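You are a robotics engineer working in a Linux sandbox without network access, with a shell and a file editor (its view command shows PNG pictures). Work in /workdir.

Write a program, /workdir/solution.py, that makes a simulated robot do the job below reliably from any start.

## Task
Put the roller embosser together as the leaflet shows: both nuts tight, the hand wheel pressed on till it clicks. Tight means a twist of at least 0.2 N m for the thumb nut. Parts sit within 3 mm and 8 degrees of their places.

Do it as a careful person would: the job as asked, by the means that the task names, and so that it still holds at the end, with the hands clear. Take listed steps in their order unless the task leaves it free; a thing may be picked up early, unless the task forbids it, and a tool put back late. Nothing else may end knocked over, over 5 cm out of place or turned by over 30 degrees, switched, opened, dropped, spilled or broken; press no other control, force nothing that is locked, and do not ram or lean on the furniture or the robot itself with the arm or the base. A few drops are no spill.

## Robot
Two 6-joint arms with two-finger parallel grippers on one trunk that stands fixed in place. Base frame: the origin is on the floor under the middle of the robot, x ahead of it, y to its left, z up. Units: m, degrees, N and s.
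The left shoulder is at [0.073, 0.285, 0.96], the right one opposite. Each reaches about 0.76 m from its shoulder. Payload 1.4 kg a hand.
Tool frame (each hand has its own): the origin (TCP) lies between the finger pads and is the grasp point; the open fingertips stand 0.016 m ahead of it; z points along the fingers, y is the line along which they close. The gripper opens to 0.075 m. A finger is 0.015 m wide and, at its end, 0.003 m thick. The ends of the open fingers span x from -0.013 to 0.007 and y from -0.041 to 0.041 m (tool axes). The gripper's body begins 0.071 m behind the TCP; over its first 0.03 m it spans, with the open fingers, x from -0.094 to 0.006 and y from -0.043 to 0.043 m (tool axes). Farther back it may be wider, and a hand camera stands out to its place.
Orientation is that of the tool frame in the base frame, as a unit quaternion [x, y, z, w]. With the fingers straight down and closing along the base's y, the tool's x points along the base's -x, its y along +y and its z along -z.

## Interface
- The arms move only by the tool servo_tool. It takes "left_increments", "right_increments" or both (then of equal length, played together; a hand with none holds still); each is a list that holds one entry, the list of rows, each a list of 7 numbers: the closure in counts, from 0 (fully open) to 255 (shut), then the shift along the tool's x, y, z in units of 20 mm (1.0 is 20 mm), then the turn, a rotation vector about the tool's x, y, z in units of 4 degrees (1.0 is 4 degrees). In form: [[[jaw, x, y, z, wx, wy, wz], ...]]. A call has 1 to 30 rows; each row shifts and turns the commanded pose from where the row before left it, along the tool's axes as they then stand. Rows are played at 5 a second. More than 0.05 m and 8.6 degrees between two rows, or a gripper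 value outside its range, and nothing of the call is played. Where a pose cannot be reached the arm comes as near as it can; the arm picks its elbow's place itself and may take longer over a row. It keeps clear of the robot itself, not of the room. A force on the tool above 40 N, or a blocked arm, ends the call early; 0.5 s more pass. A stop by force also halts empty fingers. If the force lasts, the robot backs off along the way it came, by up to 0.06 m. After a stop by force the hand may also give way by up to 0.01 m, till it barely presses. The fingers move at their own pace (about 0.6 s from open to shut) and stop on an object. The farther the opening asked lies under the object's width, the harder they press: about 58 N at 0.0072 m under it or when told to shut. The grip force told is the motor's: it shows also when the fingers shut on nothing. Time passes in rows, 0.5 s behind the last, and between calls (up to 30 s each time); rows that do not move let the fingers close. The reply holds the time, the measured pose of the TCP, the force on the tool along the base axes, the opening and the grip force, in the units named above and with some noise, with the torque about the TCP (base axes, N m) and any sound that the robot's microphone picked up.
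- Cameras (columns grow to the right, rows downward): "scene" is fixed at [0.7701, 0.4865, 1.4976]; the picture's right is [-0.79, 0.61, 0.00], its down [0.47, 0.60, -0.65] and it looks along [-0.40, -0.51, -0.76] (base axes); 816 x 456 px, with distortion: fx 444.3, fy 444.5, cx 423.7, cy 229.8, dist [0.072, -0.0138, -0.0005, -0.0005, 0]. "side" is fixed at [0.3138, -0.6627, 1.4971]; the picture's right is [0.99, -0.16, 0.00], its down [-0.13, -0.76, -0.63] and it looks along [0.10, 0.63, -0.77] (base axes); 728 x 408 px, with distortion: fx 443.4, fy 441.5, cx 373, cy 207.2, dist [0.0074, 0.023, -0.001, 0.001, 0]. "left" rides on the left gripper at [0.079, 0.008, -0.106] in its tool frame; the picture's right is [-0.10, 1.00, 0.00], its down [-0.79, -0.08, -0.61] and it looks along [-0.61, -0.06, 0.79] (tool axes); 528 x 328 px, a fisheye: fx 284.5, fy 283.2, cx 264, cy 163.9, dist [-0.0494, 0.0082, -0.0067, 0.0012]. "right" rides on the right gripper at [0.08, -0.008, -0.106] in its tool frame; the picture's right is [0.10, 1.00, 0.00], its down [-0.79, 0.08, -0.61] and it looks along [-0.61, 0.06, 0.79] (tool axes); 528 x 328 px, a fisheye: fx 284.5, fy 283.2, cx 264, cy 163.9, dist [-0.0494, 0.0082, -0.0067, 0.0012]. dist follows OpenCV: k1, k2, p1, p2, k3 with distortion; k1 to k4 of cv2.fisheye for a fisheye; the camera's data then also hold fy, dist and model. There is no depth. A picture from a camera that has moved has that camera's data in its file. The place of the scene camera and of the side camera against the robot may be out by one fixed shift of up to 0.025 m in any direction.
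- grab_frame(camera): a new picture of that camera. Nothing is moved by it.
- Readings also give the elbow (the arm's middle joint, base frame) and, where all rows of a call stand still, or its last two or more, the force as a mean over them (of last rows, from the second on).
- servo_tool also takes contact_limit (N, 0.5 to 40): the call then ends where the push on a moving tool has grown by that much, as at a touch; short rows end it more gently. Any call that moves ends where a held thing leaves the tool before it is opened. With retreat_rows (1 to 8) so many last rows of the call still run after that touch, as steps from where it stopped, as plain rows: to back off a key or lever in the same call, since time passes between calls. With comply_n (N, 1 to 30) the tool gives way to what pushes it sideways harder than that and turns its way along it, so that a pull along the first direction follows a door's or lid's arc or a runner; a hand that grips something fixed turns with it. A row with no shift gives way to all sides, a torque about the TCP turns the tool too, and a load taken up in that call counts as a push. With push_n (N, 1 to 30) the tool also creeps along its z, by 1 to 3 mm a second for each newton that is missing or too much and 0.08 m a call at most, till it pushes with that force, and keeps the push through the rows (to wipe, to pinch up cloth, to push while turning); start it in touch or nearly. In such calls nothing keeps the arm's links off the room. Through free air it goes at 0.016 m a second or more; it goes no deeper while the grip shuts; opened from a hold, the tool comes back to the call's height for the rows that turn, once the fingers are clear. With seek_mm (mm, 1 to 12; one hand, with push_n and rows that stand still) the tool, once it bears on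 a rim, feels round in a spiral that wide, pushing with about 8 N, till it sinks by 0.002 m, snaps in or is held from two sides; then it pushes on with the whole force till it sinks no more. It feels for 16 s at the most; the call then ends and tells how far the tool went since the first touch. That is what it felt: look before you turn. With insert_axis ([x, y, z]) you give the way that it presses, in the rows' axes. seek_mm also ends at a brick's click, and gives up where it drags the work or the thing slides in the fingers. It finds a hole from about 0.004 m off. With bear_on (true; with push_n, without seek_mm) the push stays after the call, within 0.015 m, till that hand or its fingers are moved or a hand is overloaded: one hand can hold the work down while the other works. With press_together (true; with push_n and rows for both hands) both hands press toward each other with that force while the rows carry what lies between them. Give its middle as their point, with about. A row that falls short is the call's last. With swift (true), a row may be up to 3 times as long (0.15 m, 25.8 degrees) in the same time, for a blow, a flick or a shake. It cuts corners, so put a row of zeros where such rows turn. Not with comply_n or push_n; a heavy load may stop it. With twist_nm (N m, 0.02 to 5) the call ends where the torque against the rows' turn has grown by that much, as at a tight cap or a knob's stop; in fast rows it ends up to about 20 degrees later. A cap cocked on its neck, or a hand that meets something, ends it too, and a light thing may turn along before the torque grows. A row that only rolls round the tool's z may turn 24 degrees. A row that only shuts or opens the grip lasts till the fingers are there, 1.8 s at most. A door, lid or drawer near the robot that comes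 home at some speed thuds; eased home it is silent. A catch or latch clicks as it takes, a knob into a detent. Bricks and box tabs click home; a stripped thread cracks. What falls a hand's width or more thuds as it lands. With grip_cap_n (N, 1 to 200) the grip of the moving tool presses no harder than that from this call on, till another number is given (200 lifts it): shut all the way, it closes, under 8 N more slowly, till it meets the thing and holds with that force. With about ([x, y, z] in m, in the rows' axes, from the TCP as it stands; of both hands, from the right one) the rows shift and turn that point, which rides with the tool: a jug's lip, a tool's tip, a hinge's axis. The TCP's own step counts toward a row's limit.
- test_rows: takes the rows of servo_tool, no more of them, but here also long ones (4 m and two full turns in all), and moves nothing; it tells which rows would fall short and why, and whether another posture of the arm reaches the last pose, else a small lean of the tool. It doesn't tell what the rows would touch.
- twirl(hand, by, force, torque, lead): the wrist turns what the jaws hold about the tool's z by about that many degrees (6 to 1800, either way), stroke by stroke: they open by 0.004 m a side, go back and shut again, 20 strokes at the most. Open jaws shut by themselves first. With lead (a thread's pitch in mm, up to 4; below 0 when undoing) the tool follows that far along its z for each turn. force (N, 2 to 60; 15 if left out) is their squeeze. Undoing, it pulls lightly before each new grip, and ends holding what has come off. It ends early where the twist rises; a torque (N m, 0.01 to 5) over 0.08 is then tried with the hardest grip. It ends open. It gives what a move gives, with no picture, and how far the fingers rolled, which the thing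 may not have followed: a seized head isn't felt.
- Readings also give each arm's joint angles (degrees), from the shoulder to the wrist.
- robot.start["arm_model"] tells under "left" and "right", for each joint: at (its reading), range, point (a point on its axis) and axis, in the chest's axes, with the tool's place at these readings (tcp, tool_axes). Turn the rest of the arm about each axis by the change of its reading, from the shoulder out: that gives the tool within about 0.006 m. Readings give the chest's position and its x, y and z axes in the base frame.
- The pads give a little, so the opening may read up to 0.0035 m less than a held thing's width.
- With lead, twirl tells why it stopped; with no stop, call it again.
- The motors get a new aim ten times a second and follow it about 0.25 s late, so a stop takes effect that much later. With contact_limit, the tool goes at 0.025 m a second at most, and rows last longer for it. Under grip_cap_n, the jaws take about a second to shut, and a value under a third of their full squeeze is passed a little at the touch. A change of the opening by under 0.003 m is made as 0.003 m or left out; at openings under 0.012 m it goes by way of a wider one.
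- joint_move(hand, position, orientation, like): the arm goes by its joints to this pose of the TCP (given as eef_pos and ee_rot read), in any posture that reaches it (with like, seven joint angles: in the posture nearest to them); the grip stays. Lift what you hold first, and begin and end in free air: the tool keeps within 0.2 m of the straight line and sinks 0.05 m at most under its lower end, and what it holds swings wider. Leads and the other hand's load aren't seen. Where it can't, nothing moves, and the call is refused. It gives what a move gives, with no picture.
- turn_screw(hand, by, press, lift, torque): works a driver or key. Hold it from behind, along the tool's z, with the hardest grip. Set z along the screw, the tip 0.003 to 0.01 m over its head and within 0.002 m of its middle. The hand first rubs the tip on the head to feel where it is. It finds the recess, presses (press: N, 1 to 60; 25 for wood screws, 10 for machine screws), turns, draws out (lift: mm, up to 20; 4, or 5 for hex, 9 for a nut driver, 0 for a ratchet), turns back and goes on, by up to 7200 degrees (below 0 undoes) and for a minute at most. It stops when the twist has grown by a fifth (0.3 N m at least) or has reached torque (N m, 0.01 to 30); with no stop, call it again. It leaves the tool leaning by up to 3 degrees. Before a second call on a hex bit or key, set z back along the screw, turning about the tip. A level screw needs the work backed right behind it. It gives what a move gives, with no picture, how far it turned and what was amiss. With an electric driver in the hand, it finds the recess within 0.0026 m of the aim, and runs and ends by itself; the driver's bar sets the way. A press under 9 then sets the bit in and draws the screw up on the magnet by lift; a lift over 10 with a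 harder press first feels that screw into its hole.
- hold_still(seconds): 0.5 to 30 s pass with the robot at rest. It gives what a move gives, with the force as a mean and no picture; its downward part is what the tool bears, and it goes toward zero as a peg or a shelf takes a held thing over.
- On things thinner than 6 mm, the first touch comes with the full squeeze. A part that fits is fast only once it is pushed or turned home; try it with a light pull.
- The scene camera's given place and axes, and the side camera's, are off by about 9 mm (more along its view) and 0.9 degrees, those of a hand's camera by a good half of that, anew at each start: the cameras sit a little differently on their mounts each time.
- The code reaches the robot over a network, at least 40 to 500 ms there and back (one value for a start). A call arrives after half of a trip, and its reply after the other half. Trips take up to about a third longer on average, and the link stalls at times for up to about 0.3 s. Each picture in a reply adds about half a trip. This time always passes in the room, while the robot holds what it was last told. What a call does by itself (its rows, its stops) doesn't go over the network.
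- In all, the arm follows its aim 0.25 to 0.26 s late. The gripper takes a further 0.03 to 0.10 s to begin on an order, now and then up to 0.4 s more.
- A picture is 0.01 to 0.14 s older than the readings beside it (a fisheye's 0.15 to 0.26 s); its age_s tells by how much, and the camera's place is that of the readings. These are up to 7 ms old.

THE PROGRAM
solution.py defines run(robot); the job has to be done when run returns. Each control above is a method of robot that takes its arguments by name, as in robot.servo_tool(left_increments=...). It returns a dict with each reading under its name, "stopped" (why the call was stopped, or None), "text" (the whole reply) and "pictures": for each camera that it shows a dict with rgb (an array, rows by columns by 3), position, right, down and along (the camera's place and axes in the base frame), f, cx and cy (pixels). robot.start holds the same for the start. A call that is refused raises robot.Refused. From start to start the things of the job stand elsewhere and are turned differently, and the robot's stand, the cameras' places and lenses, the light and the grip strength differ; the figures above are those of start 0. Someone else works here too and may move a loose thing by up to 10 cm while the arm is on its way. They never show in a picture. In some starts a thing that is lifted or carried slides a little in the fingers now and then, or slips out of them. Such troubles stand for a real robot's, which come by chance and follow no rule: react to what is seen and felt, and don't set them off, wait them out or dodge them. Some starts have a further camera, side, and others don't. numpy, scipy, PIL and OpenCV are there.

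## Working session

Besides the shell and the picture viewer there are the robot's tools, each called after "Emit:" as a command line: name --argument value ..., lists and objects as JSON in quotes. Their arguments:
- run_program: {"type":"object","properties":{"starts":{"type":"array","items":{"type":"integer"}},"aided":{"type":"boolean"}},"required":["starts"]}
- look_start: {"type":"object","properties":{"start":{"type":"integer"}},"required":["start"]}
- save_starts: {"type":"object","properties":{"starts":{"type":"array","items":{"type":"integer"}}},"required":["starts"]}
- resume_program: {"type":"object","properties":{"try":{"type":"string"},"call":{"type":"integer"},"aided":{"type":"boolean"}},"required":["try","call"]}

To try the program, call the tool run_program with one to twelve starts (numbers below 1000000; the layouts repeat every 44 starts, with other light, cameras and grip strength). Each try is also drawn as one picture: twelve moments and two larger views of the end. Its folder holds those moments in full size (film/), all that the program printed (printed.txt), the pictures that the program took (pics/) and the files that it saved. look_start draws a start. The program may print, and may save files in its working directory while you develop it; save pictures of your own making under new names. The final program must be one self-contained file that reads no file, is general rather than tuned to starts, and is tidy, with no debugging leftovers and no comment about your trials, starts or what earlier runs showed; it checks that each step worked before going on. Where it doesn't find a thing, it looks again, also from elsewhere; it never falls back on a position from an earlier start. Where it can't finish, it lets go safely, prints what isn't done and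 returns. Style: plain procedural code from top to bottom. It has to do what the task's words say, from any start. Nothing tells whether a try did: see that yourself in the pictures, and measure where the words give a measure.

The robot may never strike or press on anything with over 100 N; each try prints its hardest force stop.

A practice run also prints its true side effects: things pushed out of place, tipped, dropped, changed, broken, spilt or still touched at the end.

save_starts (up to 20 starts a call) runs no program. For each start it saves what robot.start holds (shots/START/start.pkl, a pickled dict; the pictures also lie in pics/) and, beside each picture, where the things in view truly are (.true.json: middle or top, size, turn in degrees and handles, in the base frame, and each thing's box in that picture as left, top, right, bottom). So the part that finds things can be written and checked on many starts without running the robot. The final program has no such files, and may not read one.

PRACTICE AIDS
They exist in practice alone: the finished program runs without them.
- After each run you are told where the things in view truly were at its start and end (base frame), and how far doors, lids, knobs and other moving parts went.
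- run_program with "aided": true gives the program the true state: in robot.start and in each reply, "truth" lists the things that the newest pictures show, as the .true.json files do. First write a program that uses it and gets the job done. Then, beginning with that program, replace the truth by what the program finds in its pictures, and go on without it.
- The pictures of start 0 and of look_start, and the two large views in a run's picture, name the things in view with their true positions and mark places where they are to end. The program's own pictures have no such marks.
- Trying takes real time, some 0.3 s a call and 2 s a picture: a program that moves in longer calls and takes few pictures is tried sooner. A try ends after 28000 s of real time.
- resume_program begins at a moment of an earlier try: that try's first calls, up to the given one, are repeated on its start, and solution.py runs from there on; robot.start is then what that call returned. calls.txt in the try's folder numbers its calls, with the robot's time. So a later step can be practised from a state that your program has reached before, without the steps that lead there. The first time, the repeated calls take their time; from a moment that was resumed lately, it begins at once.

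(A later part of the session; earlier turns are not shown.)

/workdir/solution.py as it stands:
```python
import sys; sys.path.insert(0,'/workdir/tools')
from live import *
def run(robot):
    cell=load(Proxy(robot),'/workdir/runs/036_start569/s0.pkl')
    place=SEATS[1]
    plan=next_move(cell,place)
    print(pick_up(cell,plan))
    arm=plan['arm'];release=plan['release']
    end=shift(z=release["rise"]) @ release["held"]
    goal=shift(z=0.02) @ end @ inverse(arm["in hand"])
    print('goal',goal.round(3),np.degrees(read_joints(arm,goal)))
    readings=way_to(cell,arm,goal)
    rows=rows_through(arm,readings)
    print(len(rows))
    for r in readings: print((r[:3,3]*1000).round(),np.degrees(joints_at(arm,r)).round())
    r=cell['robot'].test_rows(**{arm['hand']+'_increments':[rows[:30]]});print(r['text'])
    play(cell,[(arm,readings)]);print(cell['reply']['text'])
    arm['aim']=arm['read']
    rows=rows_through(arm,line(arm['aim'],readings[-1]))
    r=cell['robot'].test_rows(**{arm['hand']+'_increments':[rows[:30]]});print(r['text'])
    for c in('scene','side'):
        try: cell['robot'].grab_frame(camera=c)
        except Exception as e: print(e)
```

View /workdir/scratch/v.png

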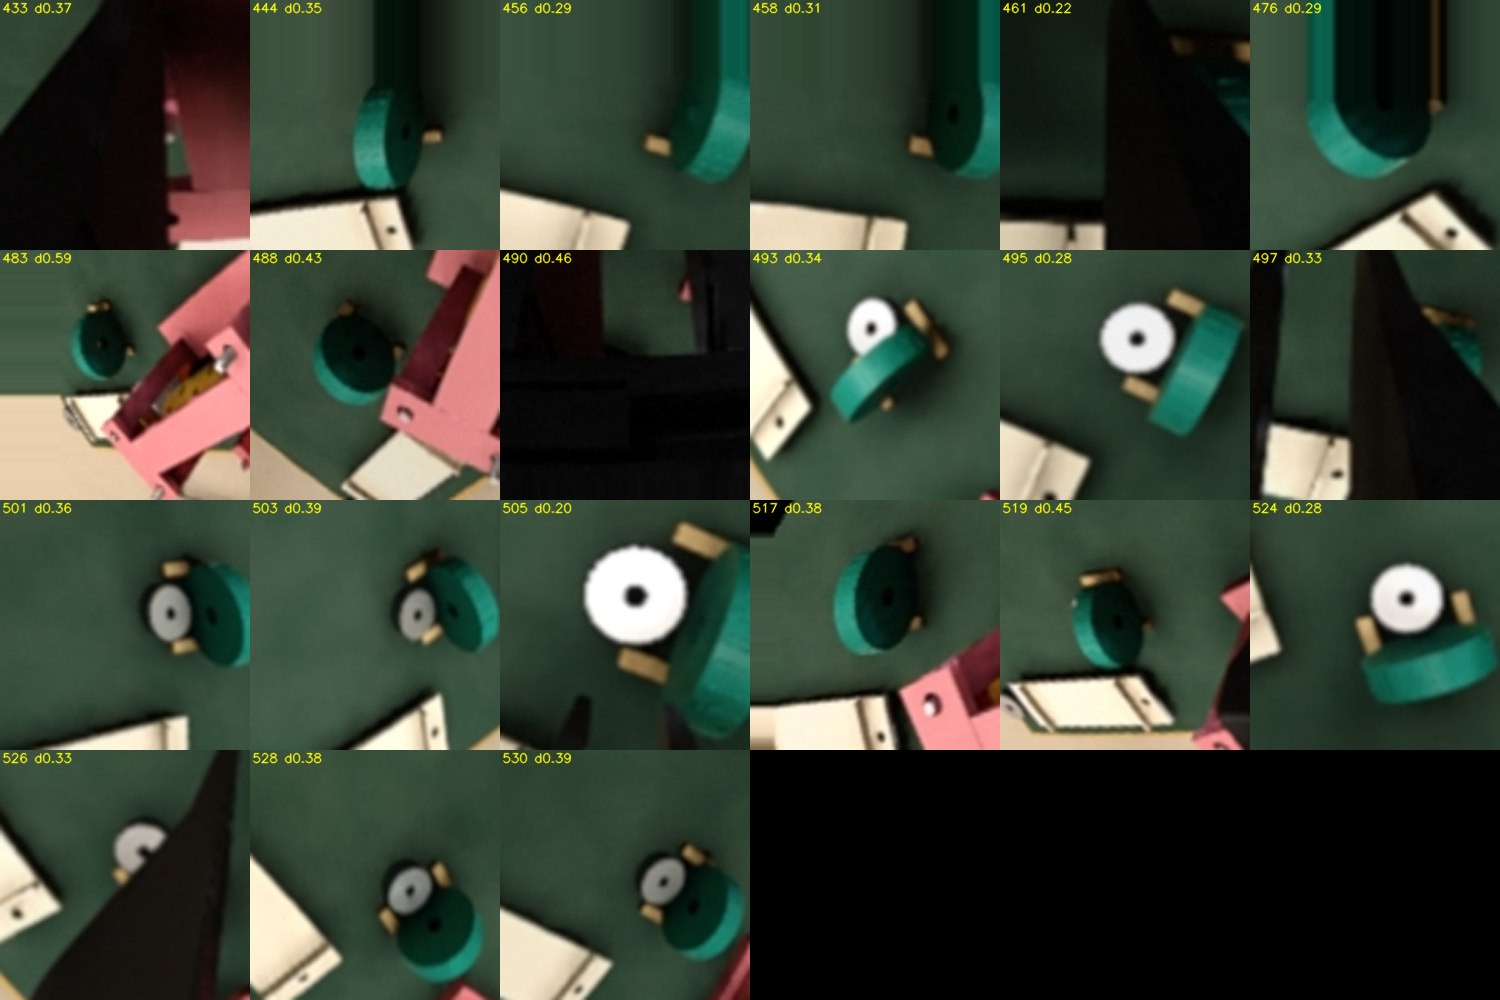

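```bash
cd /workdir && for s in 248 469; do n=$(grep -n "NOT SIT" runs/036_start$s/log.txt | head -1 | cut -d: -f1); head -$n runs/036_start$s/log.txt | tac | sed '/PLAN/q' | tac | grep -v 'fit \|CHECK' | cut -c1-190; echo; done; python3 scratch/a5.py 'runs/03[4-6]_*' | tail -40
```

```text
[148] PLAN double t=210 cpu 0.5 right cost 50 moves 1 rise 0.0 open 45 w 19 skew 27
[150] hover True 0.49 [-3.2   0.5  -1.16  0.    0.    1.89] match 0.56 beyond [ 0.13  0.52  0.85  0.18 -0.2  -0.1 ]
[156] take True w 18.5 [-1.73  0.   -2.41  0.    0.19  0.  ]
[158] look F0.58 [ 0.38 -0.04 -0.1 ] P0.52/437 slip [0. 0. 0. 0. 0. 0.] at [ 0.12  1.04 76.08 18.44  1.2   0.85] true [(array([ 0.6, -1.8, 73. ]), 2)]
[161] look F0.57 [ 0.3   0.95 -0.03] P0.61/414 slip [-0.7   0.43  1.35 -0.97  0.28  0.51] at [-0.68  1.13 63.28  1.05 -0.87  0.26] true [(array([-1.1, -0.7, 61. ]), 16)]
[163]    r1  -3.5 [ 0.51 -1.92 64.37 -0.8  -0.45  0.24] [-0.2, 0.2, 1.7]
[164]    r1  -3.5 [ 0.72 -0.59 59.85 -0.66 -0.34  0.3 ] [1.2, 0.9, -0.7]
[165]    r1  -3.5 [-0.42 -0.1  57.11 -0.77 -0.36  0.19] [1.2, -0.2, -0.4]
[166]    r1  -3.5 [ 0.49 -0.56 56.24 -0.95 -0.41  0.25] [0.3, -0.3, 1.4]
[167]    r1  -3.5 [-0.26 -0.99 55.74 -1.3  -0.35  0.15] [-2.4, -1.5, 4.5]
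[168]    r8   0.0 [-0.46 -1.85 55.76 -1.48 -0.03  0.16] [-2.2, -0.8, 4.1]
[169]    r8   0.0 [-0.43 -2.04 55.81 -1.4   0.07 -0.16] [-1.0, -0.5, 4.3]
[169]   enter 57.0 -> 55.8
[171] look F0.56 [ 0.39 -0.43 -0.07] P0.60/410 slip [-0.72  0.43  1.33 -1.18  0.29  0.5 ] at [ 0.26  2.26 62.03  0.65 -0.08  0.56] true [(array([-0.1,  1. , 60. ]), 16)]
[174]    r1  -3.5 [ 0.59 -1.81 64.36 -0.09 -0.25 -0.04] [-1.6, -1.8, 0.4]
[175]    r1  -3.5 [-0.52  0.21 61.11 -0.1  -0.25 -0.04] [0.0, 1.7, 0.3]
[176]    r1  -3.5 [-0.65  0.8  57.33 -0.1  -0.25 -0.04] [-1.0, 0.7, 0.1]
[177]    r1  -3.5 [-0.31 -0.02 56.79 -0.37 -0.27  0.01] [-1.3, -0.7, 2.7]
[178]    r1  -3.5 [-0.64 -0.43 56.7  -0.79 -0.25  0.08] [-3.1, -1.1, 4.6]
[179]    r8   0.0 [-0.4  -1.9  56.68 -0.86  0.04  0.11] [-2.3, 0.8, 4.3]
[180]    r8   0.0 [-0.32 -1.96 56.71 -0.96  0.07  0.1 ] [-2.5, -0.5, 4.1]
[180]   enter 57.0 -> 56.7
[182]    r1  -3.5 [-0.42  1.1  58.73  0.91  0.08 -0.08] [-2.8, -3.9, 0.7]
[183]    r1  -3.5 [-0.18 -0.25 56.97  0.74  0.03 -0.01] [-3.2, -1.1, 0.8]
[184]    r1  -3.5 [ 0.03 -1.   56.78  0.63  0.01 -0.12] [-4.1, -2.4, 3.0]
[185]    r8   0.0 [ 0.52 -2.33 57.25  0.64  0.06 -0.02] [-2.0, -2.3, 1.0]
[186]    r8   0.0 [ 0.59 -2.39 56.95  0.58  0.24  0.02] [-3.2, -1.6, 4.8]
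[186]   enter 57.0 -> 57.0
[188]    r1  -3.5 [ 0.13  0.19 62.39  0.2   0.03 -0.06] [0.5, 0.7, 0.4]
[189]    r1  -3.5 [ 1.    0.22 60.43  0.05 -0.13  0.03] [0.3, 0.0, 0.8]
[190]    r1  -3.5 [ 0.89  1.61 56.26  0.04 -0.13  0.03] [0.3, 0.4, 1.5]
[191]    r1  -3.5 [ 1.03  1.41 55.91 -0.13 -0.19  0.09] [-2.9, -2.0, 4.3]
[192]    r1  -3.5 [ 1.43  0.96 55.7  -0.59 -0.09 -0.03] [-3.7, -4.4, 5.5]
[193]    r8   0.0 [ 0.41 -1.69 56.88 -1.01  0.11 -0.44] [0.6, 0.9, 1.6]
[194]    r8   0.0 [ 0.64 -2.22 56.37 -1.07  0.24 -0.5 ] [-2.1, -0.6, 4.5]
[194]   enter 57.0 -> 56.4
[196] look F0.55 [0.89 0.3  0.04] P0.59/414 slip [-0.85  0.48  1.48 -1.52  0.3   0.23] at [ 0.12  5.05 56.44  1.6   0.12  0.82] true [(array([-0.2,  4.6, 55. ]), 15)]
[199]    r1  -3.5 [-1.18 -1.   64.44 -0.49 -0.26  0.01] [0.6, 0.9, 0.8]
[200]    r1  -3.5 [-1.37 -1.3  62.42 -0.77 -0.33 -0.03] [-0.5, -0.6, 0.9]
[201]    r1  -3.5 [-2.71 -0.56 59.35 -0.75 -0.23 -0.08] [0.4, 0.4, 0.6]
[202]    r1  -3.5 [-2.67 -0.66 55.55 -0.75 -0.23 -0.08] [-0.1, 0.0, 0.4]
[203]    r1  -3.5 [-2.4  -1.06 55.34 -1.05 -0.35  0.02] [-2.0, -1.0, 3.7]
[204]    r1  -3.5 [-2.09 -1.64 55.05 -1.16 -0.37 -0.09] [-2.2, -2.3, 4.6]
[205]    r8   0.0 [-2.34 -1.88 55.03 -1.51 -0.1  -0.02] [-2.3, -1.7, 5.1]
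[206]    r8   0.0 [-2.08 -1.96 54.99 -1.45  0.1  -0.11] [-3.4, -0.9, 4.8]
[206]   enter 57.0 -> 55.0
[207]    r1 -18.0 [-0.88 -2.02 53.56 -3.01  0.45 -0.41] [-11.0, -8.1, 17.1]
[208]    r8  -3.4 [-0.6  -2.56 53.2  -3.33  0.99 -0.61] [-13.9, -9.8, 17.8]
[209]    r8  -0.4 [  2.35 -10.64  53.24  -4.86  -0.08  -0.26] [-8.7, -5.4, 11.5]
[210]    r8   0.0 [  2.73 -10.91  53.1   -4.8    0.12  -0.36] [-8.6, -5.9, 11.9]
[210]   slide_down 0.0 -> 53.1
[211]    r5   0.0 [  2.63 -11.12  53.39  -4.51  -0.9   -0.06] [-9.0, -6.8, 11.5]
[212]    r5   0.0 [  2.42 -11.33  53.23  -4.62  -0.92   0.08] [-9.6, -6.4, 11.9]
[213]    r5   0.0 [  2.54 -11.47  53.17  -4.85  -0.79  -0.06] [-8.7, -6.6, 12.4]
[213]   slip_past_collar 0.0 -> 53.2
[213]   home True [  2.54 -11.47  53.17]
[215] put_in True
[217] look F0.28 [ 1.36  1.03 -0.44]
[219] look F0.41 [ 2.46  1.49 -2.08]
[221] look F0.52 [-1.5   2.83 -0.54]
[221] SEARCH double [0.4  0.   0.75] t=302
[320] SEARCHED double 1 t=449
[320] DOES NOT SIT

[159] PLAN double t=243 cpu 0.1 right cost 38 moves 1 rise 0.0 open 33 w 19 skew 0
[161] hover True 0.46 [-0.79 -0.43 -0.05 -0.01  0.01  0.76] match 0.49 beyond [ 0.07 -0.76 -0.03 -0.04 -0.32 -0.17]
[168] take True w 18.4 [-2.01  0.   -0.05  0.   -0.1   0.  ]
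[170] look F0.56 [ 1.36  0.22 -0.36] P0.52/438 slip [-0.86 -0.14  2.35 -0.41  1.11  0.24] at [ 1.08  0.19 72.62  1.2  -0.47  0.88] true [(array([ 1.1, -1. , 72. ]), 0)]
[173]    r1  -3.5 [-0.19 -0.07 60.15  0.15  0.   -0.12] [-0.1, 0.8, -0.1]
[174]    r1  -3.5 [ 0.11  0.2  57.46  0.12 -0.09 -0.07] [0.0, 0.3, 1.6]
[175]    r1  -3.5 [ 0.6   0.28 56.78 -0.23 -0.04 -0.17] [-1.0, 0.5, 3.7]
[176]    r1  -3.5 [-0.34 -0.24 56.83 -0.35 -0.06 -0.29] [-1.4, -2.6, 3.9]
[177]    r8   0.0 [-0.72 -0.61 56.9  -0.41  0.49 -0.55] [-0.6, -1.2, 3.5]
[178]    r8   0.0 [-0.55 -0.15 56.25 -0.55  0.53 -0.54] [-1.1, -0.1, 3.0]
[178]   enter 57.0 -> 56.3
[180] look F0.53 [0.39 0.47 0.02] P0.41/416 slip [-0.24 -0.14  1.67 -0.37  0.91  0.15] at [-0.53  2.57 55.75  0.76 -0.13  0.37] true [(array([-0.6,  0.1, 55. ]), 0)]
[182]    r1  -3.5 [ 0.04  0.19 64.1   0.05 -0.39  0.21] [1.1, 1.2, -0.6]
[183]    r1  -3.5 [ 0.18  0.7  62.69 -0.15 -0.55  0.33] [-0.3, -1.0, 0.1]
[184]    r1  -3.5 [-0.29  0.22 60.73 -0.27 -0.56  0.22] [0.4, 3.0, 1.0]
[185]    r1  -3.5 [ 0.72 -0.07 57.23 -0.29 -0.66  0.27] [-1.1, -0.3, 0.6]
[186]    r1  -3.5 [ 0.77 -1.73 57.19 -1.   -0.88  0.21] [0.2, 1.0, 1.1]
[187]    r1  -3.5 [ 1.02 -2.82 57.15 -1.64 -1.27  0.37] [1.1, 1.8, 1.6]
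[188]    r8   0.0 [ 1.29 -3.64 57.17 -1.77 -1.17  0.24] [-0.2, 0.6, 1.7]
[189]    r8   0.0 [-0.14 -3.9  57.3  -1.83 -0.99  0.03] [0.5, 2.4, 1.0]
[189]   enter 57.0 -> 57.3
[191]    r1  -3.5 [-0.58  1.61 60.35  1.12  0.56  0.11] [-2.4, -5.3, 1.0]
[192]    r1  -3.5 [-1.34  1.   57.21  1.26  0.68  0.17] [-1.3, -2.0, 1.0]
[193]    r8   0.0 [-1.41  0.66 57.48  1.53  1.07  0.06] [-1.4, -0.1, 3.8]
[194]    r8   0.0 [-1.25  0.91 57.07  1.53  1.07  0.06] [-1.5, 0.8, 2.4]
[194]   enter 57.3 -> 57.1
[196]    r1  -3.5 [ 0.64  0.16 61.41  0.5  -0.31  0.09] [0.4, 1.0, 0.4]
[197]    r1  -3.5 [ 2.16  0.17 60.84  0.12 -0.52  0.27] [1.2, 2.1, 1.3]
[198]    r8   0.0 [ 1.79 -0.58 58.28 -0.04 -0.36 -0.05] [1.1, 2.1, -0.6]
[199]    r8   0.0 [ 3.09 -1.08 57.76 -0.11 -0.23 -0.11] [0.5, 0.9, -0.2]
[199]   enter 57.1 -> 57.8
[201] look F0.55 [-0.06 -0.4   0.13] P0.47/427 slip [-0.73 -0.06  2.25 -0.17  1.09 -0.01] at [-0.01  0.92 67.14  0.53  0.18 -0.16] true [(array([ 0.2, -0.4, 67. ]), 1)]
[204]    r1  -3.5 [-1.43 -0.75 63.77 -0.16 -0.15  0.38] [0.3, 0.8, 0.0]
[205]    r1  -3.5 [-1.86 -1.01 62.76 -0.36 -0.3   0.24] [0.0, -0.1, 0.2]
[206]    r1  -3.5 [-1.74 -0.99 59.96 -0.36 -0.3   0.24] [-1.1, 0.4, 1.0]
[207]    r1  -3.5 [-1.45 -0.51 56.05 -0.36 -0.3   0.24] [1.3, 0.3, 0.7]
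[208]    r1  -3.5 [-1.63 -1.01 55.64 -0.59 -0.34  0.27] [-0.3, 0.6, 3.2]
[208]   enter 57.8 -> 55.6
[209]    r1 -18.0 [-0.69 -1.04 54.5  -1.68 -0.07 -0.07] [-5.7, -5.5, 9.5]
[210]    r8  -3.1 [ 0.19 -1.12 54.37 -2.37  0.67 -0.32] [-5.8, -4.3, 9.3]
[211]    r8  -0.1 [ 0.8  -1.4  53.94 -2.11  1.02 -0.28] [-7.5, -6.6, 11.3]
[212]    r8  -0.4 [ 1.37 -1.31 53.91 -2.57  0.89 -0.26] [-6.7, -4.6, 8.6]
[212]   slide_down 0.0 -> 53.9
[213]    r5   0.0 [ 2.57 -6.15 53.94 -3.   -0.41  0.06] [-6.9, -6.6, 8.8]
[214]    r5   0.0 [ 2.21 -6.28 54.17 -2.69 -0.82  0.18] [-3.3, -4.1, 7.5]
[215]    r5   0.0 [ 2.18 -6.44 54.21 -2.82 -0.73  0.05] [-4.4, -4.9, 8.9]
[215]   slip_past_collar 0.0 -> 54.2
[215]   home True [ 2.18 -6.44 54.21]
[217] put_in True
[219] look F0.51 [-0.91  0.76 -0.08]
[221] look F0.51 [-0.13  0.64  0.37]
[223] look F0.48 [-0.19 -0.13 -0.19]
[223] SEARCH double [0.37 0.16 0.75] t=327
[228] SEARCHED double 0 t=336
[228] DOES NOT SIT

half -60 -35 1 tries 4 err [-0.4  3.1  0.3] [0. 0. 0.]
half -35 -25 1 tries 1 err [ 0.7 -0.1 -0.2] [0. 0. 0.]
half -25 -15 2 tries 11 err [ 0.4 -0.8 -0.4] [0.1 0.3 0.4]
half -15 -5 11 tries 11111111111 err [-0.2  0.1 -0.5] [0.4 0.6 0.5]
half -5 5 23 tries 11111111111111211111111 err [ 0.1 -0.4 -0.2] [0.5 0.9 0.9]
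half 5 15 2 tries 11 err [-0.2 -1.   1.8] [0.6 0.1 0.5]
double -60 -35 4 tries 1125 err [-0.3  0.7 -1.1] [0.2 0.8 0.5]
double -35 -25 2 tries 15 err [-0.4 -0.2 -0.9] [0.2 1.8 1.3]
double -25 -15 8 tries 11111111 err [-0.3  0.2 -1. ] [0.4 0.5 0.5]
double -15 -5 5 tries 11111 err [ 0.2 -0.5 -0.4] [0.4 0.7 0.9]
double -5 5 18 tries 111111111111111111 err [ 0.  -0.3 -0.5] [0.4 0.7 0.6]
double 5 15 1 tries 1 err [-0.3 -0.6 -0.4] [0. 0. 0.]
double 15 60 1 tries 1 err [-0.2  1.1  0.2] [0. 0. 0.]
pad -35 -25 2 tries 22 err [ 0.7  2.7 -1.3] [0.5 0.  0.6]
pad -25 -15 3 tries 111 err [-0.4 -0.3 -0. ] [1.1 1.1 0.6]
pad -15 -5 13 tries 1111111111111 err [-0.  -0.  -0.9] [0.4 0.8 0.8]
pad -5 5 14 tries 11111111111111 err [ 0.  -0.2 -0.3] [0.5 0.8 0.3]
nut -15 -5 5 tries 27211 err [ 0.5  0.4 -1.5] [0.6 1.  1. ]
nut -5 5 17 tries 11111111111111111 err [ 0.   0.1 -1.1] [0.6 0.7 0.8]
nut 5 15 4 tries 1111 err [ 0.   0.  -1.4] [0.1 0.7 0.3]
nut 15 60 5 tries 14151 err [-0.2 -0.5 -1.4] [0.6 0.6 1.1]
[('035_start1', '598', 'feed'), ('036_start248', '196', 'double')]
```

```bash
cd /workdir && grep -l "seek_mm" -r scratch runs/*/*.py runs/*/printed.txt 2>/dev/null | head; ls runs | sed 's/_start.*//' | uniq -c | tr '\n' ' '; ls runs/036_start469 | grep -v 'jpg\|view'; cat scratch/a5.py; cat scratch/a6.py; cat scratch/smoke.py
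```

```text
runs/015_start32/solution.py
      1 002       1 005       1 006       1 007       6 008       1 009       1 010       1 011      12 012       1 013       1 014       1 015       1 016       1 017       1 018       1 019       1 020       1 021       1 022       1 023       1 024       1 025       1 026       4 027       1 028       4 029       2 030       1 031       1 032       4 033       4 034       4 035      12 036       1 037       1 038 calls.txt
film
film.png
log.txt
pics
placed.pkl
printed.txt
s0.pkl
s1.pkl
s2.pkl
s3.pkl
solution.py
surveyed.pkl
import sys,glob,re,pickle; sys.path[:0]=['/workdir/tools']
from off import *
R=[]
for f in sorted(sum([glob.glob(g+'/log.txt') for g in sys.argv[1:]],[])):
    cur=None
    for l in open(f):
        if 'take True' in l: cur=dict(n=0,err=[],f=f[5:-8],slid=0)
        if not cur: continue
        m=re.match(r'\[(\d+)\] look F.* slip \[(.*?)\] at \[(.*?)\] true \[\(array\(\[(.*?)\]\), (\d+)',l)
        if m:
            v=glob.glob(f[:-7]+'%03d_*.view'%int(m.group(1)))[0];cur['kind']=v.split('_')[-1][:-5];cur['call']=m.group(1)
            if 'tilt' not in cur:
                d=pickle.load(open(v,'rb'));T=d['view']['camera']@inverse(d['view']['mount']);cur['tilt']=np.degrees(np.arcsin(T[2,0]))
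                F=[t for t in d['things'] if t['kind']=='frame'][0]['pose'];cur['ray']=unit(d['things'][d['held'][0]]['pose'][:3,3]-d['view']['camera'][:3,3])@F[:3,:3]
            at=np.array(m.group(3).split(),float);tr=np.array(m.group(4).split(','),float);cur['err'].append(tr-at[:3])
            cur['slid']+=np.abs(np.array(m.group(2).split(),float)).max()==0
        if '  enter' in l: cur['n']+=1
        if 'put_in' in l:
            if cur['err']: R.append(cur)
            cur=None
for k in ('half','double','pad','nut'):
    for lo,hi in ((-60,-35),(-35,-25),(-25,-15),(-15,-5),(-5,5),(5,15),(15,60)):
        S=[r for r in R if r['kind']==k and lo<=r['tilt']<hi]
        if S:
            e=np.array([np.mean(r['err'],0)*(1,np.sign(r['ray'][1]),1) for r in S])
            print(k,lo,hi,len(S),'tries',''.join(str(min(r['n'],9)) for r in S),'err',e.mean(0).round(1),e.std(0).round(1))
print([(r['f'],r['call'],r['kind']) for r in R if r['slid']])
import sys,glob,re
import numpy as np
for f in sorted(sum([glob.glob(g+'/log.txt') for g in sys.argv[1:]],[])):
    for l in open(f):
        if '==== SEAT' in l: seat=l.split('SEAT')[1].split('t=')[0].strip()
        m=re.match(r'\[(\d+)\] look F.* (P\S+) slip \[(.*?)\] at \[(.*?)\] true \[\(array\(\[(.*?)\]\), (\d+)',l)
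        if m:
            at=np.array(m.group(4).split(),float);tr=np.array(m.group(5).split(','),float);tt=int(m.group(6));tt=min(tt,180-tt)
            if 'roller' in seat or 'wheel' in seat: continue
            d=abs(np.linalg.norm(at[3:5])-tt);e=tr-at[:3]
            if d>3.5 or np.abs(e[:2]).max()>3: print(f[5:-8],m.group(1),seat,m.group(2),'slip',np.array(m.group(3).split(),float).round(1),'rot',at[3:5].round(1),'true tilt',tt,'err',e.round(1))
# runs the program's logic against a kinematic fake; vision results are forced. usage: smoke.py layout failure_rate seed
import sys,os; sys.path[:0]=['/workdir/tools']
os.makedirs('/tmp/smoke',exist_ok=True);os.chdir('/tmp/smoke')
import live
from live import *
import off,random
s,P,seed=int(sys.argv[1]),float(sys.argv[2]),int(sys.argv[3]);random.seed(seed)
cell=off.truth_cell(s);st=cell['robot'].start;L=live.__dict__
for a in cell['arms']: a['white']=np.array([200.,200,200])
for t in cell['things']: t['support']=.5
bad=lambda w=1: random.random()<P*w
class Fake:
    Refused=RuntimeError;start=st
    def __init__(s): s.p={a['hand']:a['read'] for a in cell['arms']};s.w={'left':.075,'right':.075};s.t=0;s.n=0
    def rep(s,stopped=None,text=''):
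        r=dict(text=text,stopped=stopped,time_s=s.t)
        for h,p in s.p.items(): r.update({h+'_eef_pos':p[:3,3],h+'_ee_rot':Rotation.from_matrix(p[:3,:3]).as_quat(),h+'_grip_width':s.w[h],h+'_wrist_force':[0,0,0],h+'_wrist_torque':[0,0,.4]})
        return r
    def servo_tool(s,**k):
        stop=None
        for a in cell['arms']:
            h=a['hand']
            for row in k.get(h+'_increments',[[]])[0]:
                assert len(row)==7 and np.isfinite(row).all()
                f=3 if k.get('swift') else 1
                assert np.linalg.norm(row[1:4])*.02<=.05*f and np.linalg.norm(row[4:])*4<=8.6*f,row
                s.p[h]=s.p[h]@pose(spin(np.radians(4*np.array(row[4:]))),.02*np.array(row[1:4]));s.t+=.2
                s.w[h]=max(.075*(1-row[0]/255),(G.get('w') or 0)*(0 if bad(.004) else 1))
        if 'twist_nm' in k: s.n+=1;stop='twist' if s.n%5==0 else None
        return s.rep(stop,'heard: snap' if G.get('press') and not bad() else '')
    def grab_frame(s,camera):
        a=cell['arms'][camera=='right'];c=s.p[camera]@a['given mount']
        return {'text':'','pictures':{camera:dict(st['pictures'][camera],right=c[:3,0],down=c[:3,1],along=c[:3,2],position=c[:3,3])}}
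L['shot']=L['keep']=L['save']=lambda *a,**k:None
L['search_step']=lambda *a,**k:np.zeros(6)
def adjust_(views,things,*a,**k):
    for t in things: t['support']=.05 if bad(.3) else .6-30*(np.linalg.norm(t['pose'][:3,3]-(cell['frame']['pose']@G['S']['pose'])[:3,3])*G['fit'] if G.get('fit') else 0);t['seen']=300;t['colour']=0
L['adjust']=adjust_;L['colour_share']=lambda *a:1.
L['settle']=lambda c,v,g,*a,**k:adjust_(v,[g])
L['fit_at']=lambda *a,**k:None;L['with_groove']=lambda v,a,b:b
def survey_(c): pass
L['survey']=survey_;L['make_cell']=lambda r:(cell.update(robot=r),take_in(cell,F.rep()),cell)[2]
spare=[make_thing(t['kind'],t['pose']) for t in cell['things']]
def find_parts_(c,v,kind,n=0):
    if missing(c,kind) and not bad():
        o=[t for t in spare if t['kind']==kind and not any(overlap(t,u) for u in c['things'])]
        if o: c['things'].append(make_thing(kind,o[0]['pose']))
L['find_parts']=find_parts_
def flag(name,key,val):
    f=L[name]
    def g(*a,**k):
        old=G.get(key);G[key]=val(*a)
        try: return f(*a,**k)
        finally: G[key]=old
    L[name]=g
flag('make_move','w',lambda c,p,*a:p['width']);flag('drag','w',lambda c,p:p['width']);flag('screw_down','w',lambda *a:.026);flag('press_wheel','press',lambda *a:1)
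flag('fit_part','S',lambda c,p:p);flag('fit_in_frame','fit',lambda *a:1);flag('lay_aside','w',lambda *a:.019)
f0=L['pick_up']
def pick_(c,p): G['w']=p['width'];return f0(c,p)
L['pick_up']=pick_
f1=L['twist_lag'];L['twist_lag']=lambda a:4 if sys._getframe(1).f_code.co_name=='tighten' else 0
f2=L['offset_now'];L['offset_now']=lambda *a:f2(*a)+(Z*.02 if bad(.5) else 0)
F=Fake();L['run'](F)
print(open('log.txt').read()[-300:])
```

```bash
cd /workdir && grep -n -B12 -A10 seek_mm runs/015_start32/solution.py | cut -c1-200; cut -c1-220 runs/015_start32/printed.txt | head -50; python3 scratch/a6.py 'runs/03[3-6]_*' | cut -c1-190
```

```text
1-import sys; sys.path.insert(0,'/workdir/tools')
2-from live import *
3-def run(robot):
4-    cell=load(Proxy(robot),'/workdir/runs/014_start32/above.pkl');arm=cell['arms'][0];F=cell['frame']['pose']
5-    T0=tool_now(arm)
6-    def pos(): return (apply(inverse(F),tool_now(arm)[:3,3])-apply(inverse(F),T0[:3,3]))*1000
7-    def at(x,y,z): return shift(*(F[:3,:3]@np.array([x,y,z])*MM))@T0
8-    def rep(tag): log(tag,pos(),'rot',gap(T0,tool_now(arm))[3:]*57.3,'lag',gap(arm['aim'],arm['read'])[:3]*1000,'F',cell['reply']['left_wrist_force'],'t',cell['reply']['time_s'])
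9-    for k in range(5):
10-        play(cell,[(arm,[shift(z=-.003)@arm['aim']])]);rep('down')
11:    play(cell,[(arm,[arm['aim']]*3)],push_n=5,seek_mm=5);rep('seek');log(cell['reply']['text'][:700]);arm['aim']=arm['read']
12-    cell['robot'].grab_frame(camera='left');log(true_in_frame('half'))
13-    ref=pos()
14-    for off in [(2,0),(0,2),(-1.5,-1.5),(3,-2)]:
15-        advance(cell,arm,at(ref[0],ref[1],0),0.05);settle_at(cell,arm,at(ref[0]+off[0],ref[1]+off[1],-5),.5*MM);rep(f'off {off}')
16:        play(cell,[(arm,[arm['aim']]*3)],push_n=5,seek_mm=5);rep('seek');log(cell['reply']['stopped'],[l for l in cell['reply']['text'].split('\n') if 'seek' in l or 'felt' in l or 'sank' in l]);ar
17-    print(open('log.txt').read())
[45] down [ 0.52 -0.36 -2.51] rot [-0.01  0.   -0.  ] lag [-1.14 -1.24  0.41] F [-6.4, 0.9, 0.2] t 76.8
[46] down [-0.31  1.08 -4.92] rot [ 0.   -0.22  0.12] lag [ 0.26 -0.44  0.91] F [2.7, -1.0, 1.1] t 77.8
[47] down [ 0.22  1.31 -7.23] rot [-0.   -0.22  0.  ] lag [ 0.46 -0.94  1.61] F [-0.3, 0.0, 0.0] t 78.7
[48] down [ -0.41   2.18 -10.75] rot [ 0.   -0.44  0.12] lag [ 1.26 -0.34  1.01] F [-5.1, 0.1, 0.0] t 79.6
[49] down [  0.01   2.42 -13.79] rot [ 0.   -0.33  0.  ] lag [ 1.46 -0.74  1.01] F [-0.5, -0.1, -0.4] t 80.5
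[50] seek [ -1.57   1.4  -76.84] rot [-1.57 -4.24  0.25] lag [ -0.54   0.66 -63.29] F [0.9, -1.8, 7.3] t 102.1
[50] time_s: 102.1
left_eef_pos: [0.3683, 0.2448, 0.7905]
left_ee_rot: [-0.001, 0.999, -0.018, -0.029]
left_wrist_force: [0.9, -1.8, 7.3]
left_mean force: [1.18, -0.01, 5.83]
left_wrist_torque: [0.02, -0.04, 0.05]
left_grip_width: 0.0185
left_finger_force: 55.7
left_joint angles: [7.7, 33.9, 0.0, 106.8, 42.3, 87.4, 7.7]
left_elbow: [0.226, 0.278, 1.179]
right_eef_pos: [0.3082, -0.389, 1.0174]
right_ee_rot: [0.173, 0.982, -0.017, 0.077]
right_wrist_force: [1.0, 0.2, 0.9]
right_mean force: [0.39, 0.09, 0.05]
right_wrist_torque: [0.0, 0.0, 0.02]
right_grip_width: 0.0133
right_finger_force: 0.1
right_joint angles: [-19.5, -0.1, 0.0, 95.2, 75.8, 90.4, 0.3]
right_elbow: [0.0789, -0.307, 1.224]
left joi
[51] [(array([-80.,  18.,  31.]), 3, -90.0)]
[55] off (2, 0) [-1.5  -1.   -5.44] rot [0.57 0.57 0.01] lag [-13.     7.26 -15.64] F [-0.3, -0.8, -0.1] t 107.5
[56] seek [-1.4  -0.88 -6.25] rot [-1.11 -0.67  0.21] lag [-12.9    6.96 -16.94] F [2.1, -2.1, 6.8] t 125.0
[56] None []
[60] off (0, 2) [-3.07  0.12 -6.35] rot [ 0.6   0.9  -0.23] lag [-11.7    6.44  -8.58] F [2.0, -0.1, 2.7] t 129.0
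[61] seek [-2.53 -1.26 -6.15] rot [ 1.25 -0.57 -0.2 ] lag [-13.1    6.04  -8.88] F [1.8, -0.5, 8.2] t 146.3
[61] None []
[65] off (-1.5, -1.5) [-2.63 -0.17 -6.25] rot [-0.08  0.11 -0.  ] lag [-3.18 -0.1  -9.01] F [-1.2, -0.4, 1.7] t 150.1
[66] seek [-3.65  0.02 -6.18] rot [-2.31 -1.33  0.31] lag [-2.98  0.6  -9.51] F [0.3, -2.4, 6.4] t 167.4
[66] None []
[70] off (3, -2) [-1.65 -0.38 -6.1 ] rot [ 0.9  -0.12  0.02] lag [-1.36 11.59 -9.18] F [1.6, 1.5, 1.4] t 171.1
[71] seek [-2.4  -0.77 -6.19] rot [-0.88 -1.12  0.22] lag [-1.76 12.09 -9.68] F [-0.5, -1.4, 6.6] t 188.4
[71] None []

034_start23 163 4 double bearing P0.59/579 slip [-1.8  0.1 -0.3  0.   7.1 -0.1] rot [0.1 0.6] true tilt 7 err [-0.8 -0.6 -1.9]
034_start23 215 6 upper half bearing P0.32/325 slip [-1.4  0.1  0.7 -0.   3.8  0.2] rot [ 3.9 -0.2] true tilt 0 err [-0.   0.1  0. ]
034_start23 401 12 thumb nut P0.65/210 slip [-0.2 -0.   1.4  0.2  0.8  0.1] rot [ 0.3 -0.5] true tilt 5 err [ 0.4  0.4 -1.2]
035_start39 104 1 lower half bearing P0.47/325 slip [ 1.1 -0.   1.9  0.2  5.7 -0. ] rot [-0.1  0.5] true tilt 3 err [-0.1 -3.2  0.2]
035_start39 114 1 lower half bearing P0.46/283 slip [ 0.9 -0.   1.9 -0.1  5.8  0.3] rot [1.6 0.3] true tilt 2 err [-0.6 -3.   0.3]
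035_start39 410 11 thumb nut P0.88/189 slip [ 0.8  0.   0.5 -0.  -6.2 -0. ] rot [ 3.1 -5.8] true tilt 2 err [-0.5 -1.1 -1.5]
035_start39 506 12 thumb nut P0.85/198 slip [-0.8  0.1  1.1 -0.  -6.8 -0. ] rot [ 5.5 -4.9] true tilt 0 err [-1.1  0.  -1.4]
035_start39 509 12 thumb nut P0.75/195 slip [-1.2  0.1  1.6 -0.  -7.  -0. ] rot [ 0.6 -0.3] true tilt 7 err [-0.9 -0.7 -0.1]
036_start248 158 4 double bearing P0.52/437 slip [0. 0. 0. 0. 0. 0.] rot [18.4  1.2] true tilt 2 err [ 0.5 -2.8 -3.1]
036_start248 161 4 double bearing P0.61/414 slip [-0.7  0.4  1.4 -1.   0.3  0.5] rot [ 1.  -0.9] true tilt 16 err [-0.4 -1.8 -2.3]
036_start248 171 4 double bearing P0.60/410 slip [-0.7  0.4  1.3 -1.2  0.3  0.5] rot [ 0.6 -0.1] true tilt 16 err [-0.4 -1.3 -2. ]
036_start248 196 4 double bearing P0.59/414 slip [-0.8  0.5  1.5 -1.5  0.3  0.2] rot [1.6 0.1] true tilt 15 err [-0.3 -0.5 -1.4]
036_start322 283 8 spring pad P0.50/276 slip [-1.  -0.1  0.6  0.   3.4  0.1] rot [3.6 0. ] true tilt 0 err [ 1.   0.9 -1.3]
036_start322 317 9 spring pad P0.36/249 slip [-1.1 -0.1  1.2  0.2  2.3 -0.2] rot [1.2 0.8] true tilt 2 err [ 1.7 -3.4 -0.3]
036_start374 431 12 thumb nut P0.84/191 slip [-2.4  0.2  0.1 -0.2 -7.5 -0.1] rot [-0.6  7.5] true tilt 1 err [ 0.7 -0.2 -0.1]
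036_start374 434 12 thumb nut P0.79/191 slip [-2.4  0.2  0.  -0.2 -7.  -0.1] rot [-0.   0.2] true tilt 7 err [ 0.4  0.3 -0. ]
036_start569 279 8 spring pad P0.29/302 slip [ 0.4 -0.   1.9  0.   3.2 -0.3] rot [-0.4  0.2] true tilt 4 err [-0.3 -0.5 -3. ]
```

```bash
cd /workdir && cp -r src scratch/src_bak5 && cat tools/ed.py scratch/p3.py scratch/a2.py scratch/a1.py
```

```text
def sub(f,a,b):
    f='/workdir/src/'+f if '/' not in f else f
    s=open(f).read(); assert s.count(a)==1,(f,a,s.count(a)); open(f,'w').write(s.replace(a,b))
def redef(f,name,new):
    """replace the top-level function `name`"""
    import re
    f='/workdir/src/'+f if '/' not in f else f
    s=open(f).read(); m=re.search(r'^def '+name+r'\(.*?(?=\n\n\n|\Z)',s,re.S|re.M); assert m,name
    end='\n' if m.end()==len(s) else ''
    open(f,'w').write(s[:m.start()]+new.strip('\n')+end+s[m.end():])
import sys; sys.path[:0]=['/workdir/tools']
from off import *
def clamp(tilt,ty,tz,side=-1,flare=-1):
    z=np.array([0,side*np.sin(np.radians(tilt)),-np.cos(np.radians(tilt))]);y=flare*X;R=np.c_[np.cross(y,z),y,z]
    return pose(R,np.array([92,ty,tz])*MM-.016*z)
C=[clamp(30,31,42),clamp(40,29,42)]
for s in map(int,sys.argv[1:]):
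    cell=truth_cell(s);F=cell['frame'];t0=time.time()
    goal=working_place(cell);o=f"{s} {(goal[:2,3]*1000).round()} {heading(goal[:,0]):.0f} "
    for _ in range(5):
        path=frame_path(F['pose'],goal)
        if len(path)<4: break
        for t in [t for t in cell['things'] if t['kind'] in SMALL and in_the_way(t,path)]:
            p=plan_aside(cell,t,[make_thing('frame',x) for x in path[::-6]])
            o+=f"aside {t['kind']} "+(f"{p['cost']:.0f} " if p else 'NONE ')
            if p: t['pose']=p['release']['pose']
        p=plan_drag(cell,path)
        if not p: o+='NODRAG ';break
        o+=f"{p['arm']['hand'][0]}{len(p['path'])}/{len(path)} ";F['pose']=p['path'][-1]
    o+=f'{time.time()-t0:.0f}s |';t0=time.time()
    for S in SEATS:
        t1=time.time();L=[t for t in cell['things'] if t['kind']==S['kind'] and not t['seat']]
        p=plan_move(cell,L,F['pose']@S['pose']);t=p['thing'] if p else L[0]
        o+=f" {S['kind'][:2]}"+(f"{p['arm']['hand'][0].upper()}{p['cost']:.0f}"+'*'*(p['moves']-1)+'~'*int(apart(p['skew'],np.eye(4))[1]/11) if p else 'NONE')+(f'({time.time()-t1:.0f}s)' if time.time()-t1>4 else '')
        t['pose']=F['pose']@S['pose'];t['seat']=S
    o+=' | strokes '+str([max(len(stroke_for(a,(F['pose']@S['pose'])[:3,3])) for a in cell['arms'])*5-5 for S in SEATS[11:13]])
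    o+=' clamp '+str(clamp_costs(cell,F['pose']).min(0).round())
    print(o,f'{time.time()-t0:.0f}s',flush=True)
import sys; sys.path[:0]=['/workdir/tools']
from live import *
import live
live.log=lambda *a:print(*a)
cell=load(None,sys.argv[1]);k=int(sys.argv[2]);S=SEATS[k];cell['reply']={'time_s':0}
for t in candidates(cell,S['kind']): print(t['kind'],t['pose'][:3,3]*1000,t['pose'][:3,:3].T.ravel())
p=plan_move(cell,candidates(cell,S['kind']),cell['frame']['pose']@S['pose'])
if p:
    T=grasp_pose(p);a=p['arm'];print('tool',T[:3,3]*1000,'z',T[:3,2],'x',T[:3,0],'tilt',angle_between(T[:3,2],-Z),'joints',np.degrees(read_joints(a,T)),'room',joint_room(a,T))
    for T1 in (T,hover_pose(T)):
        g=apply(T1,gripper_shape(p['opening'])['points'])
        print([(o['kind'],round(1000*distance_to(o['shape']['pieces'],apply(inverse(o['pose']),g)).min(),1)) for o in obstacles(cell,p['thing'])+[cell['ground']] if distance_to(o['shape']['pieces'],apply(inverse(o['pose']),g)).min()<.03])
    print(cell['arms'][1]['error'][:9]*57.3)
import sys,glob; sys.path[:0]=['/workdir/tools']
from vw import *
import re
fs=[]
for f in sorted(glob.glob('runs/03[4-6]_start*/log.txt')):
    for l in open(f):
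        m=re.match(r'\[(\d+)\] hover \w+ .*match (\S+)',l)
        if m and float(m.group(2))<0.5: fs+=glob.glob(f[:-7]+'%03d_hover*.view'%int(m.group(1)))
def al(cell,view,doubted,spread,cam):
    view['camera']=expected_camera(view)
    known = [thing for thing in cell["things"] if thing is not doubted and np.linalg.norm(thing["pose"][:3, 3] - view["camera"][:3, 3]) < 0.25 + thing["shape"]["radius"]]
    known = [dict(thing, spread=spread_of(0.7 * MM, 0.5)) for thing in [cell["mat"]] + known]
    search_camera(view, known, known, spread)
    adjust([view], known, (3, 3, 2), known, cam)
    return '%.2f/%4.0f'%(sum(thing["seen"] * thing["support"] for thing in known) / sum(thing["seen"] for thing in known),sum(thing["seen"] for thing in known))+str((gap(true_tool(view["arm"], view["read"]), view["camera"] @ inverse(view["arm"]["mount"]))*U).round(1))
print(np.sqrt(np.diag(CAMERA_SPREAD))*U)
for f in fs:
    cell,v=load_view(f);t=nearest(cell,v,f.split('_')[-1][:-5])
    print(f[5:],(t['pose'][:3,3]*1000).round(),al(cell,v,t,spread_of(2*MM,.5),CAMERA_SPREAD),al(cell,v,t,spread_of(5*MM,1.2),4*CAMERA_SPREAD))
```

```bash
cd /workdir && cat > scratch/c2.py <<'E'
import sys,glob,re
import numpy as np
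for f in sorted(sum([glob.glob(g+'/log.txt') for g in sys.argv[1:]],[])):
    first=False
    for l in open(f):
        if '==== SEAT' in l: seat=l.split('SEAT')[1].split('t=')[0].strip()
        if 'take True' in l: first=True
        if 'STOPPED' in l and 'left the tool' in l: print('   ',f[5:-8],seat,l[:45].strip())
        m=re.match(r'\[(\d+)\] look F.* (P\S+) slip \[(.*?)\] at \[(.*?)\] true (.*)',l)
        if m and first:
            first=False;s=np.array(m.group(3).split(),float)
            if np.abs(s[:3]).max()>3.2 or np.abs(s).max()==0 or abs(s[4])>3 and 'nut' not in seat: print(f[5:-8],m.group(1),seat,m.group(2),'slip',s.round(1),'at',np.array(m.group(4).split(),float).round(1),m.group(5)[7:50])
E
python3 scratch/c2.py 'runs/03[0-6]_*' | cut -c1-200
```

```text
Traceback (most recent call last):
  File "/workdir/scratch/c2.py", line 8, in <module>
    if 'STOPPED' in l and 'left the tool' in l: print('   ',f[5:-8],seat,l[:45].strip())
                                                                    ^^^^
NameError: name 'seat' is not defined. Did you mean: 'set'?
```

```bash
cd /workdir && sed -i 's/    first=False$/    first=False;seat="?"/' scratch/c2.py && python3 scratch/c2.py 'runs/03[0-6]_*' | cut -c1-200
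```

```text
    032_start8 ? [82] STOPPED servo_tool stopped in row 3 (rig
034_start13 277 9 spring pad P0.39/312 slip [ 0.2  0.   1.4  0.   3.9 -0.2] at [ 3.7  4.1 29.1  3.8 -0.7  0.1] ([ 3.4,  4.7, 28. ]), 1)]
    034_start13 11 thumb nut [453] STOPPED servo_tool stopped in row 9 (ri
034_start17 442 13 feed plate P0.70/1161 slip [-3.7  0.4  2.6  0.1  0.3  0.1] at [  0.5 -21.6  26.9  -0.1  -0.    0.7] ([  0.1, -21.6,  27.5]), 0)]
034_start23 215 6 upper half bearing P0.32/325 slip [-1.4  0.1  0.7 -0.   3.8  0.2] at [-0.3 -3.6 43.   3.9 -0.2 -0.3] ([-0.3, -3.5, 43. ]), 180)]
034_start23 265 8 spring pad P0.47/305 slip [-0.8  0.   1.1 -0.1  3.1  0. ] at [-0.3 -2.4 31.1  2.8 -0.7  0.1] ([-0.6, -2.1, 31. ]), 1)]
035_start1 273 8 spring pad P0.56/319 slip [-1.4  0.   0.6  0.8  3.2 -0.3] at [ 1.2 -3.  30.7  3.3  0.6  0.6] ([ 1.3, -1.8, 30. ]), 0)]
035_start1 595 13 feed plate P0.75/947 slip [ 0.  0. -0.  0.  0.  0.] at [  1.5 -19.2  19.3  -5.6  -0.2   1. ] ([  0.1, -20.4,  18.5]), 6)]
035_start3 485 13 feed plate P0.73/1292 slip [-4.  -0.1  2.2 -0.2 -0.3  0. ] at [  0.6 -18.6  19.5  -7.5  -1.3   0. ] ([  0.4, -18.2,  19.5]), 7)]
035_start39 101 1 lower half bearing P0.47/341 slip [ 0.8 -0.   2.  -0.3  5.8  0.4] at [ 4.5  1.8 91.4  5.5 -0.5  0.6] 
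035_start39 352 9 spring pad P0.31/289 slip [ 1.1  0.1  2.   0.2  3.4 -0. ] at [-1.1  2.2 35.9  2.3  0.  -0.1] ([-0.6,  0.1, 34. ]), 0)]
036_start152 205 5 flower roller P0.54/638 slip [-0.6 -0.   0.4  0.   6.4  0.2] at [ 1.2  1.4 42.7  0.5 -7.2  0.3] ([ 1.4,  0.9, 42. ]), 83)]
    036_start152 10 top bridge [374] STOPPED servo_tool stopped in row 1 (le
    036_start152 11 thumb nut [409] STOPPED servo_tool stopped in row 5 (ri
    036_start152 11 thumb nut [424] STOPPED servo_tool stopped in row 5 (ri
036_start248 133 3 double bearing P0.50/485 slip [-4.   0.2 -2.3  0.4 -1.6 -0.3] at [-3.1 -2.5 77.6 -1.9  0.7 -0.3] ([-3.7, -0.5, 78. ]), 2)]
036_start248 158 4 double bearing P0.52/437 slip [0. 0. 0. 0. 0. 0.] at [ 0.1  1.  76.1 18.4  1.2  0.8] ([ 0.6, -1.8, 73. ]), 2)]
036_start322 283 8 spring pad P0.50/276 slip [-1.  -0.1  0.6  0.   3.4  0.1] at [-0.8  0.1 24.3  3.6  0.   0.1] ([ 0.2,  1. , 23. ]), 0)]
    036_start374 13 feed plate [495] STOPPED servo_tool stopped in row 5 (ri
    036_start420 0 lower half bearing [63] STOPPED servo_tool stopped in row 6 (rig
036_start469 97 1 lower half bearing P0.39/390 slip [-0.5 -0.1  1.3 -0.1  4.7 -0.1] at [ 0.3  0.6 86.   2.5 -1.1  0.4] 
    036_start517 12 thumb nut [397] STOPPED servo_tool stopped in row 1 (ri
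    036_start569 1 lower half bearing [92] STOPPED servo_tool stopped in row 1 (lef
036_start569 276 8 spring pad P0.34/302 slip [ 0.2 -0.   1.9 -0.2  3.9 -0. ] at [ 2.4 -0.9 30.7  3.5 -0.8  0.2] ([ 1.9, -1. , 28. ]), 1)]
036_start86 507 13 feed plate P0.76/1251 slip [-3.6  0.4  2.3  0.2  0.3  0.2] at [ -0.  -20.8  27.2  -0.   -0.1   0.1] ([ -0.9, -20.4,  27.5]), 0)]
```

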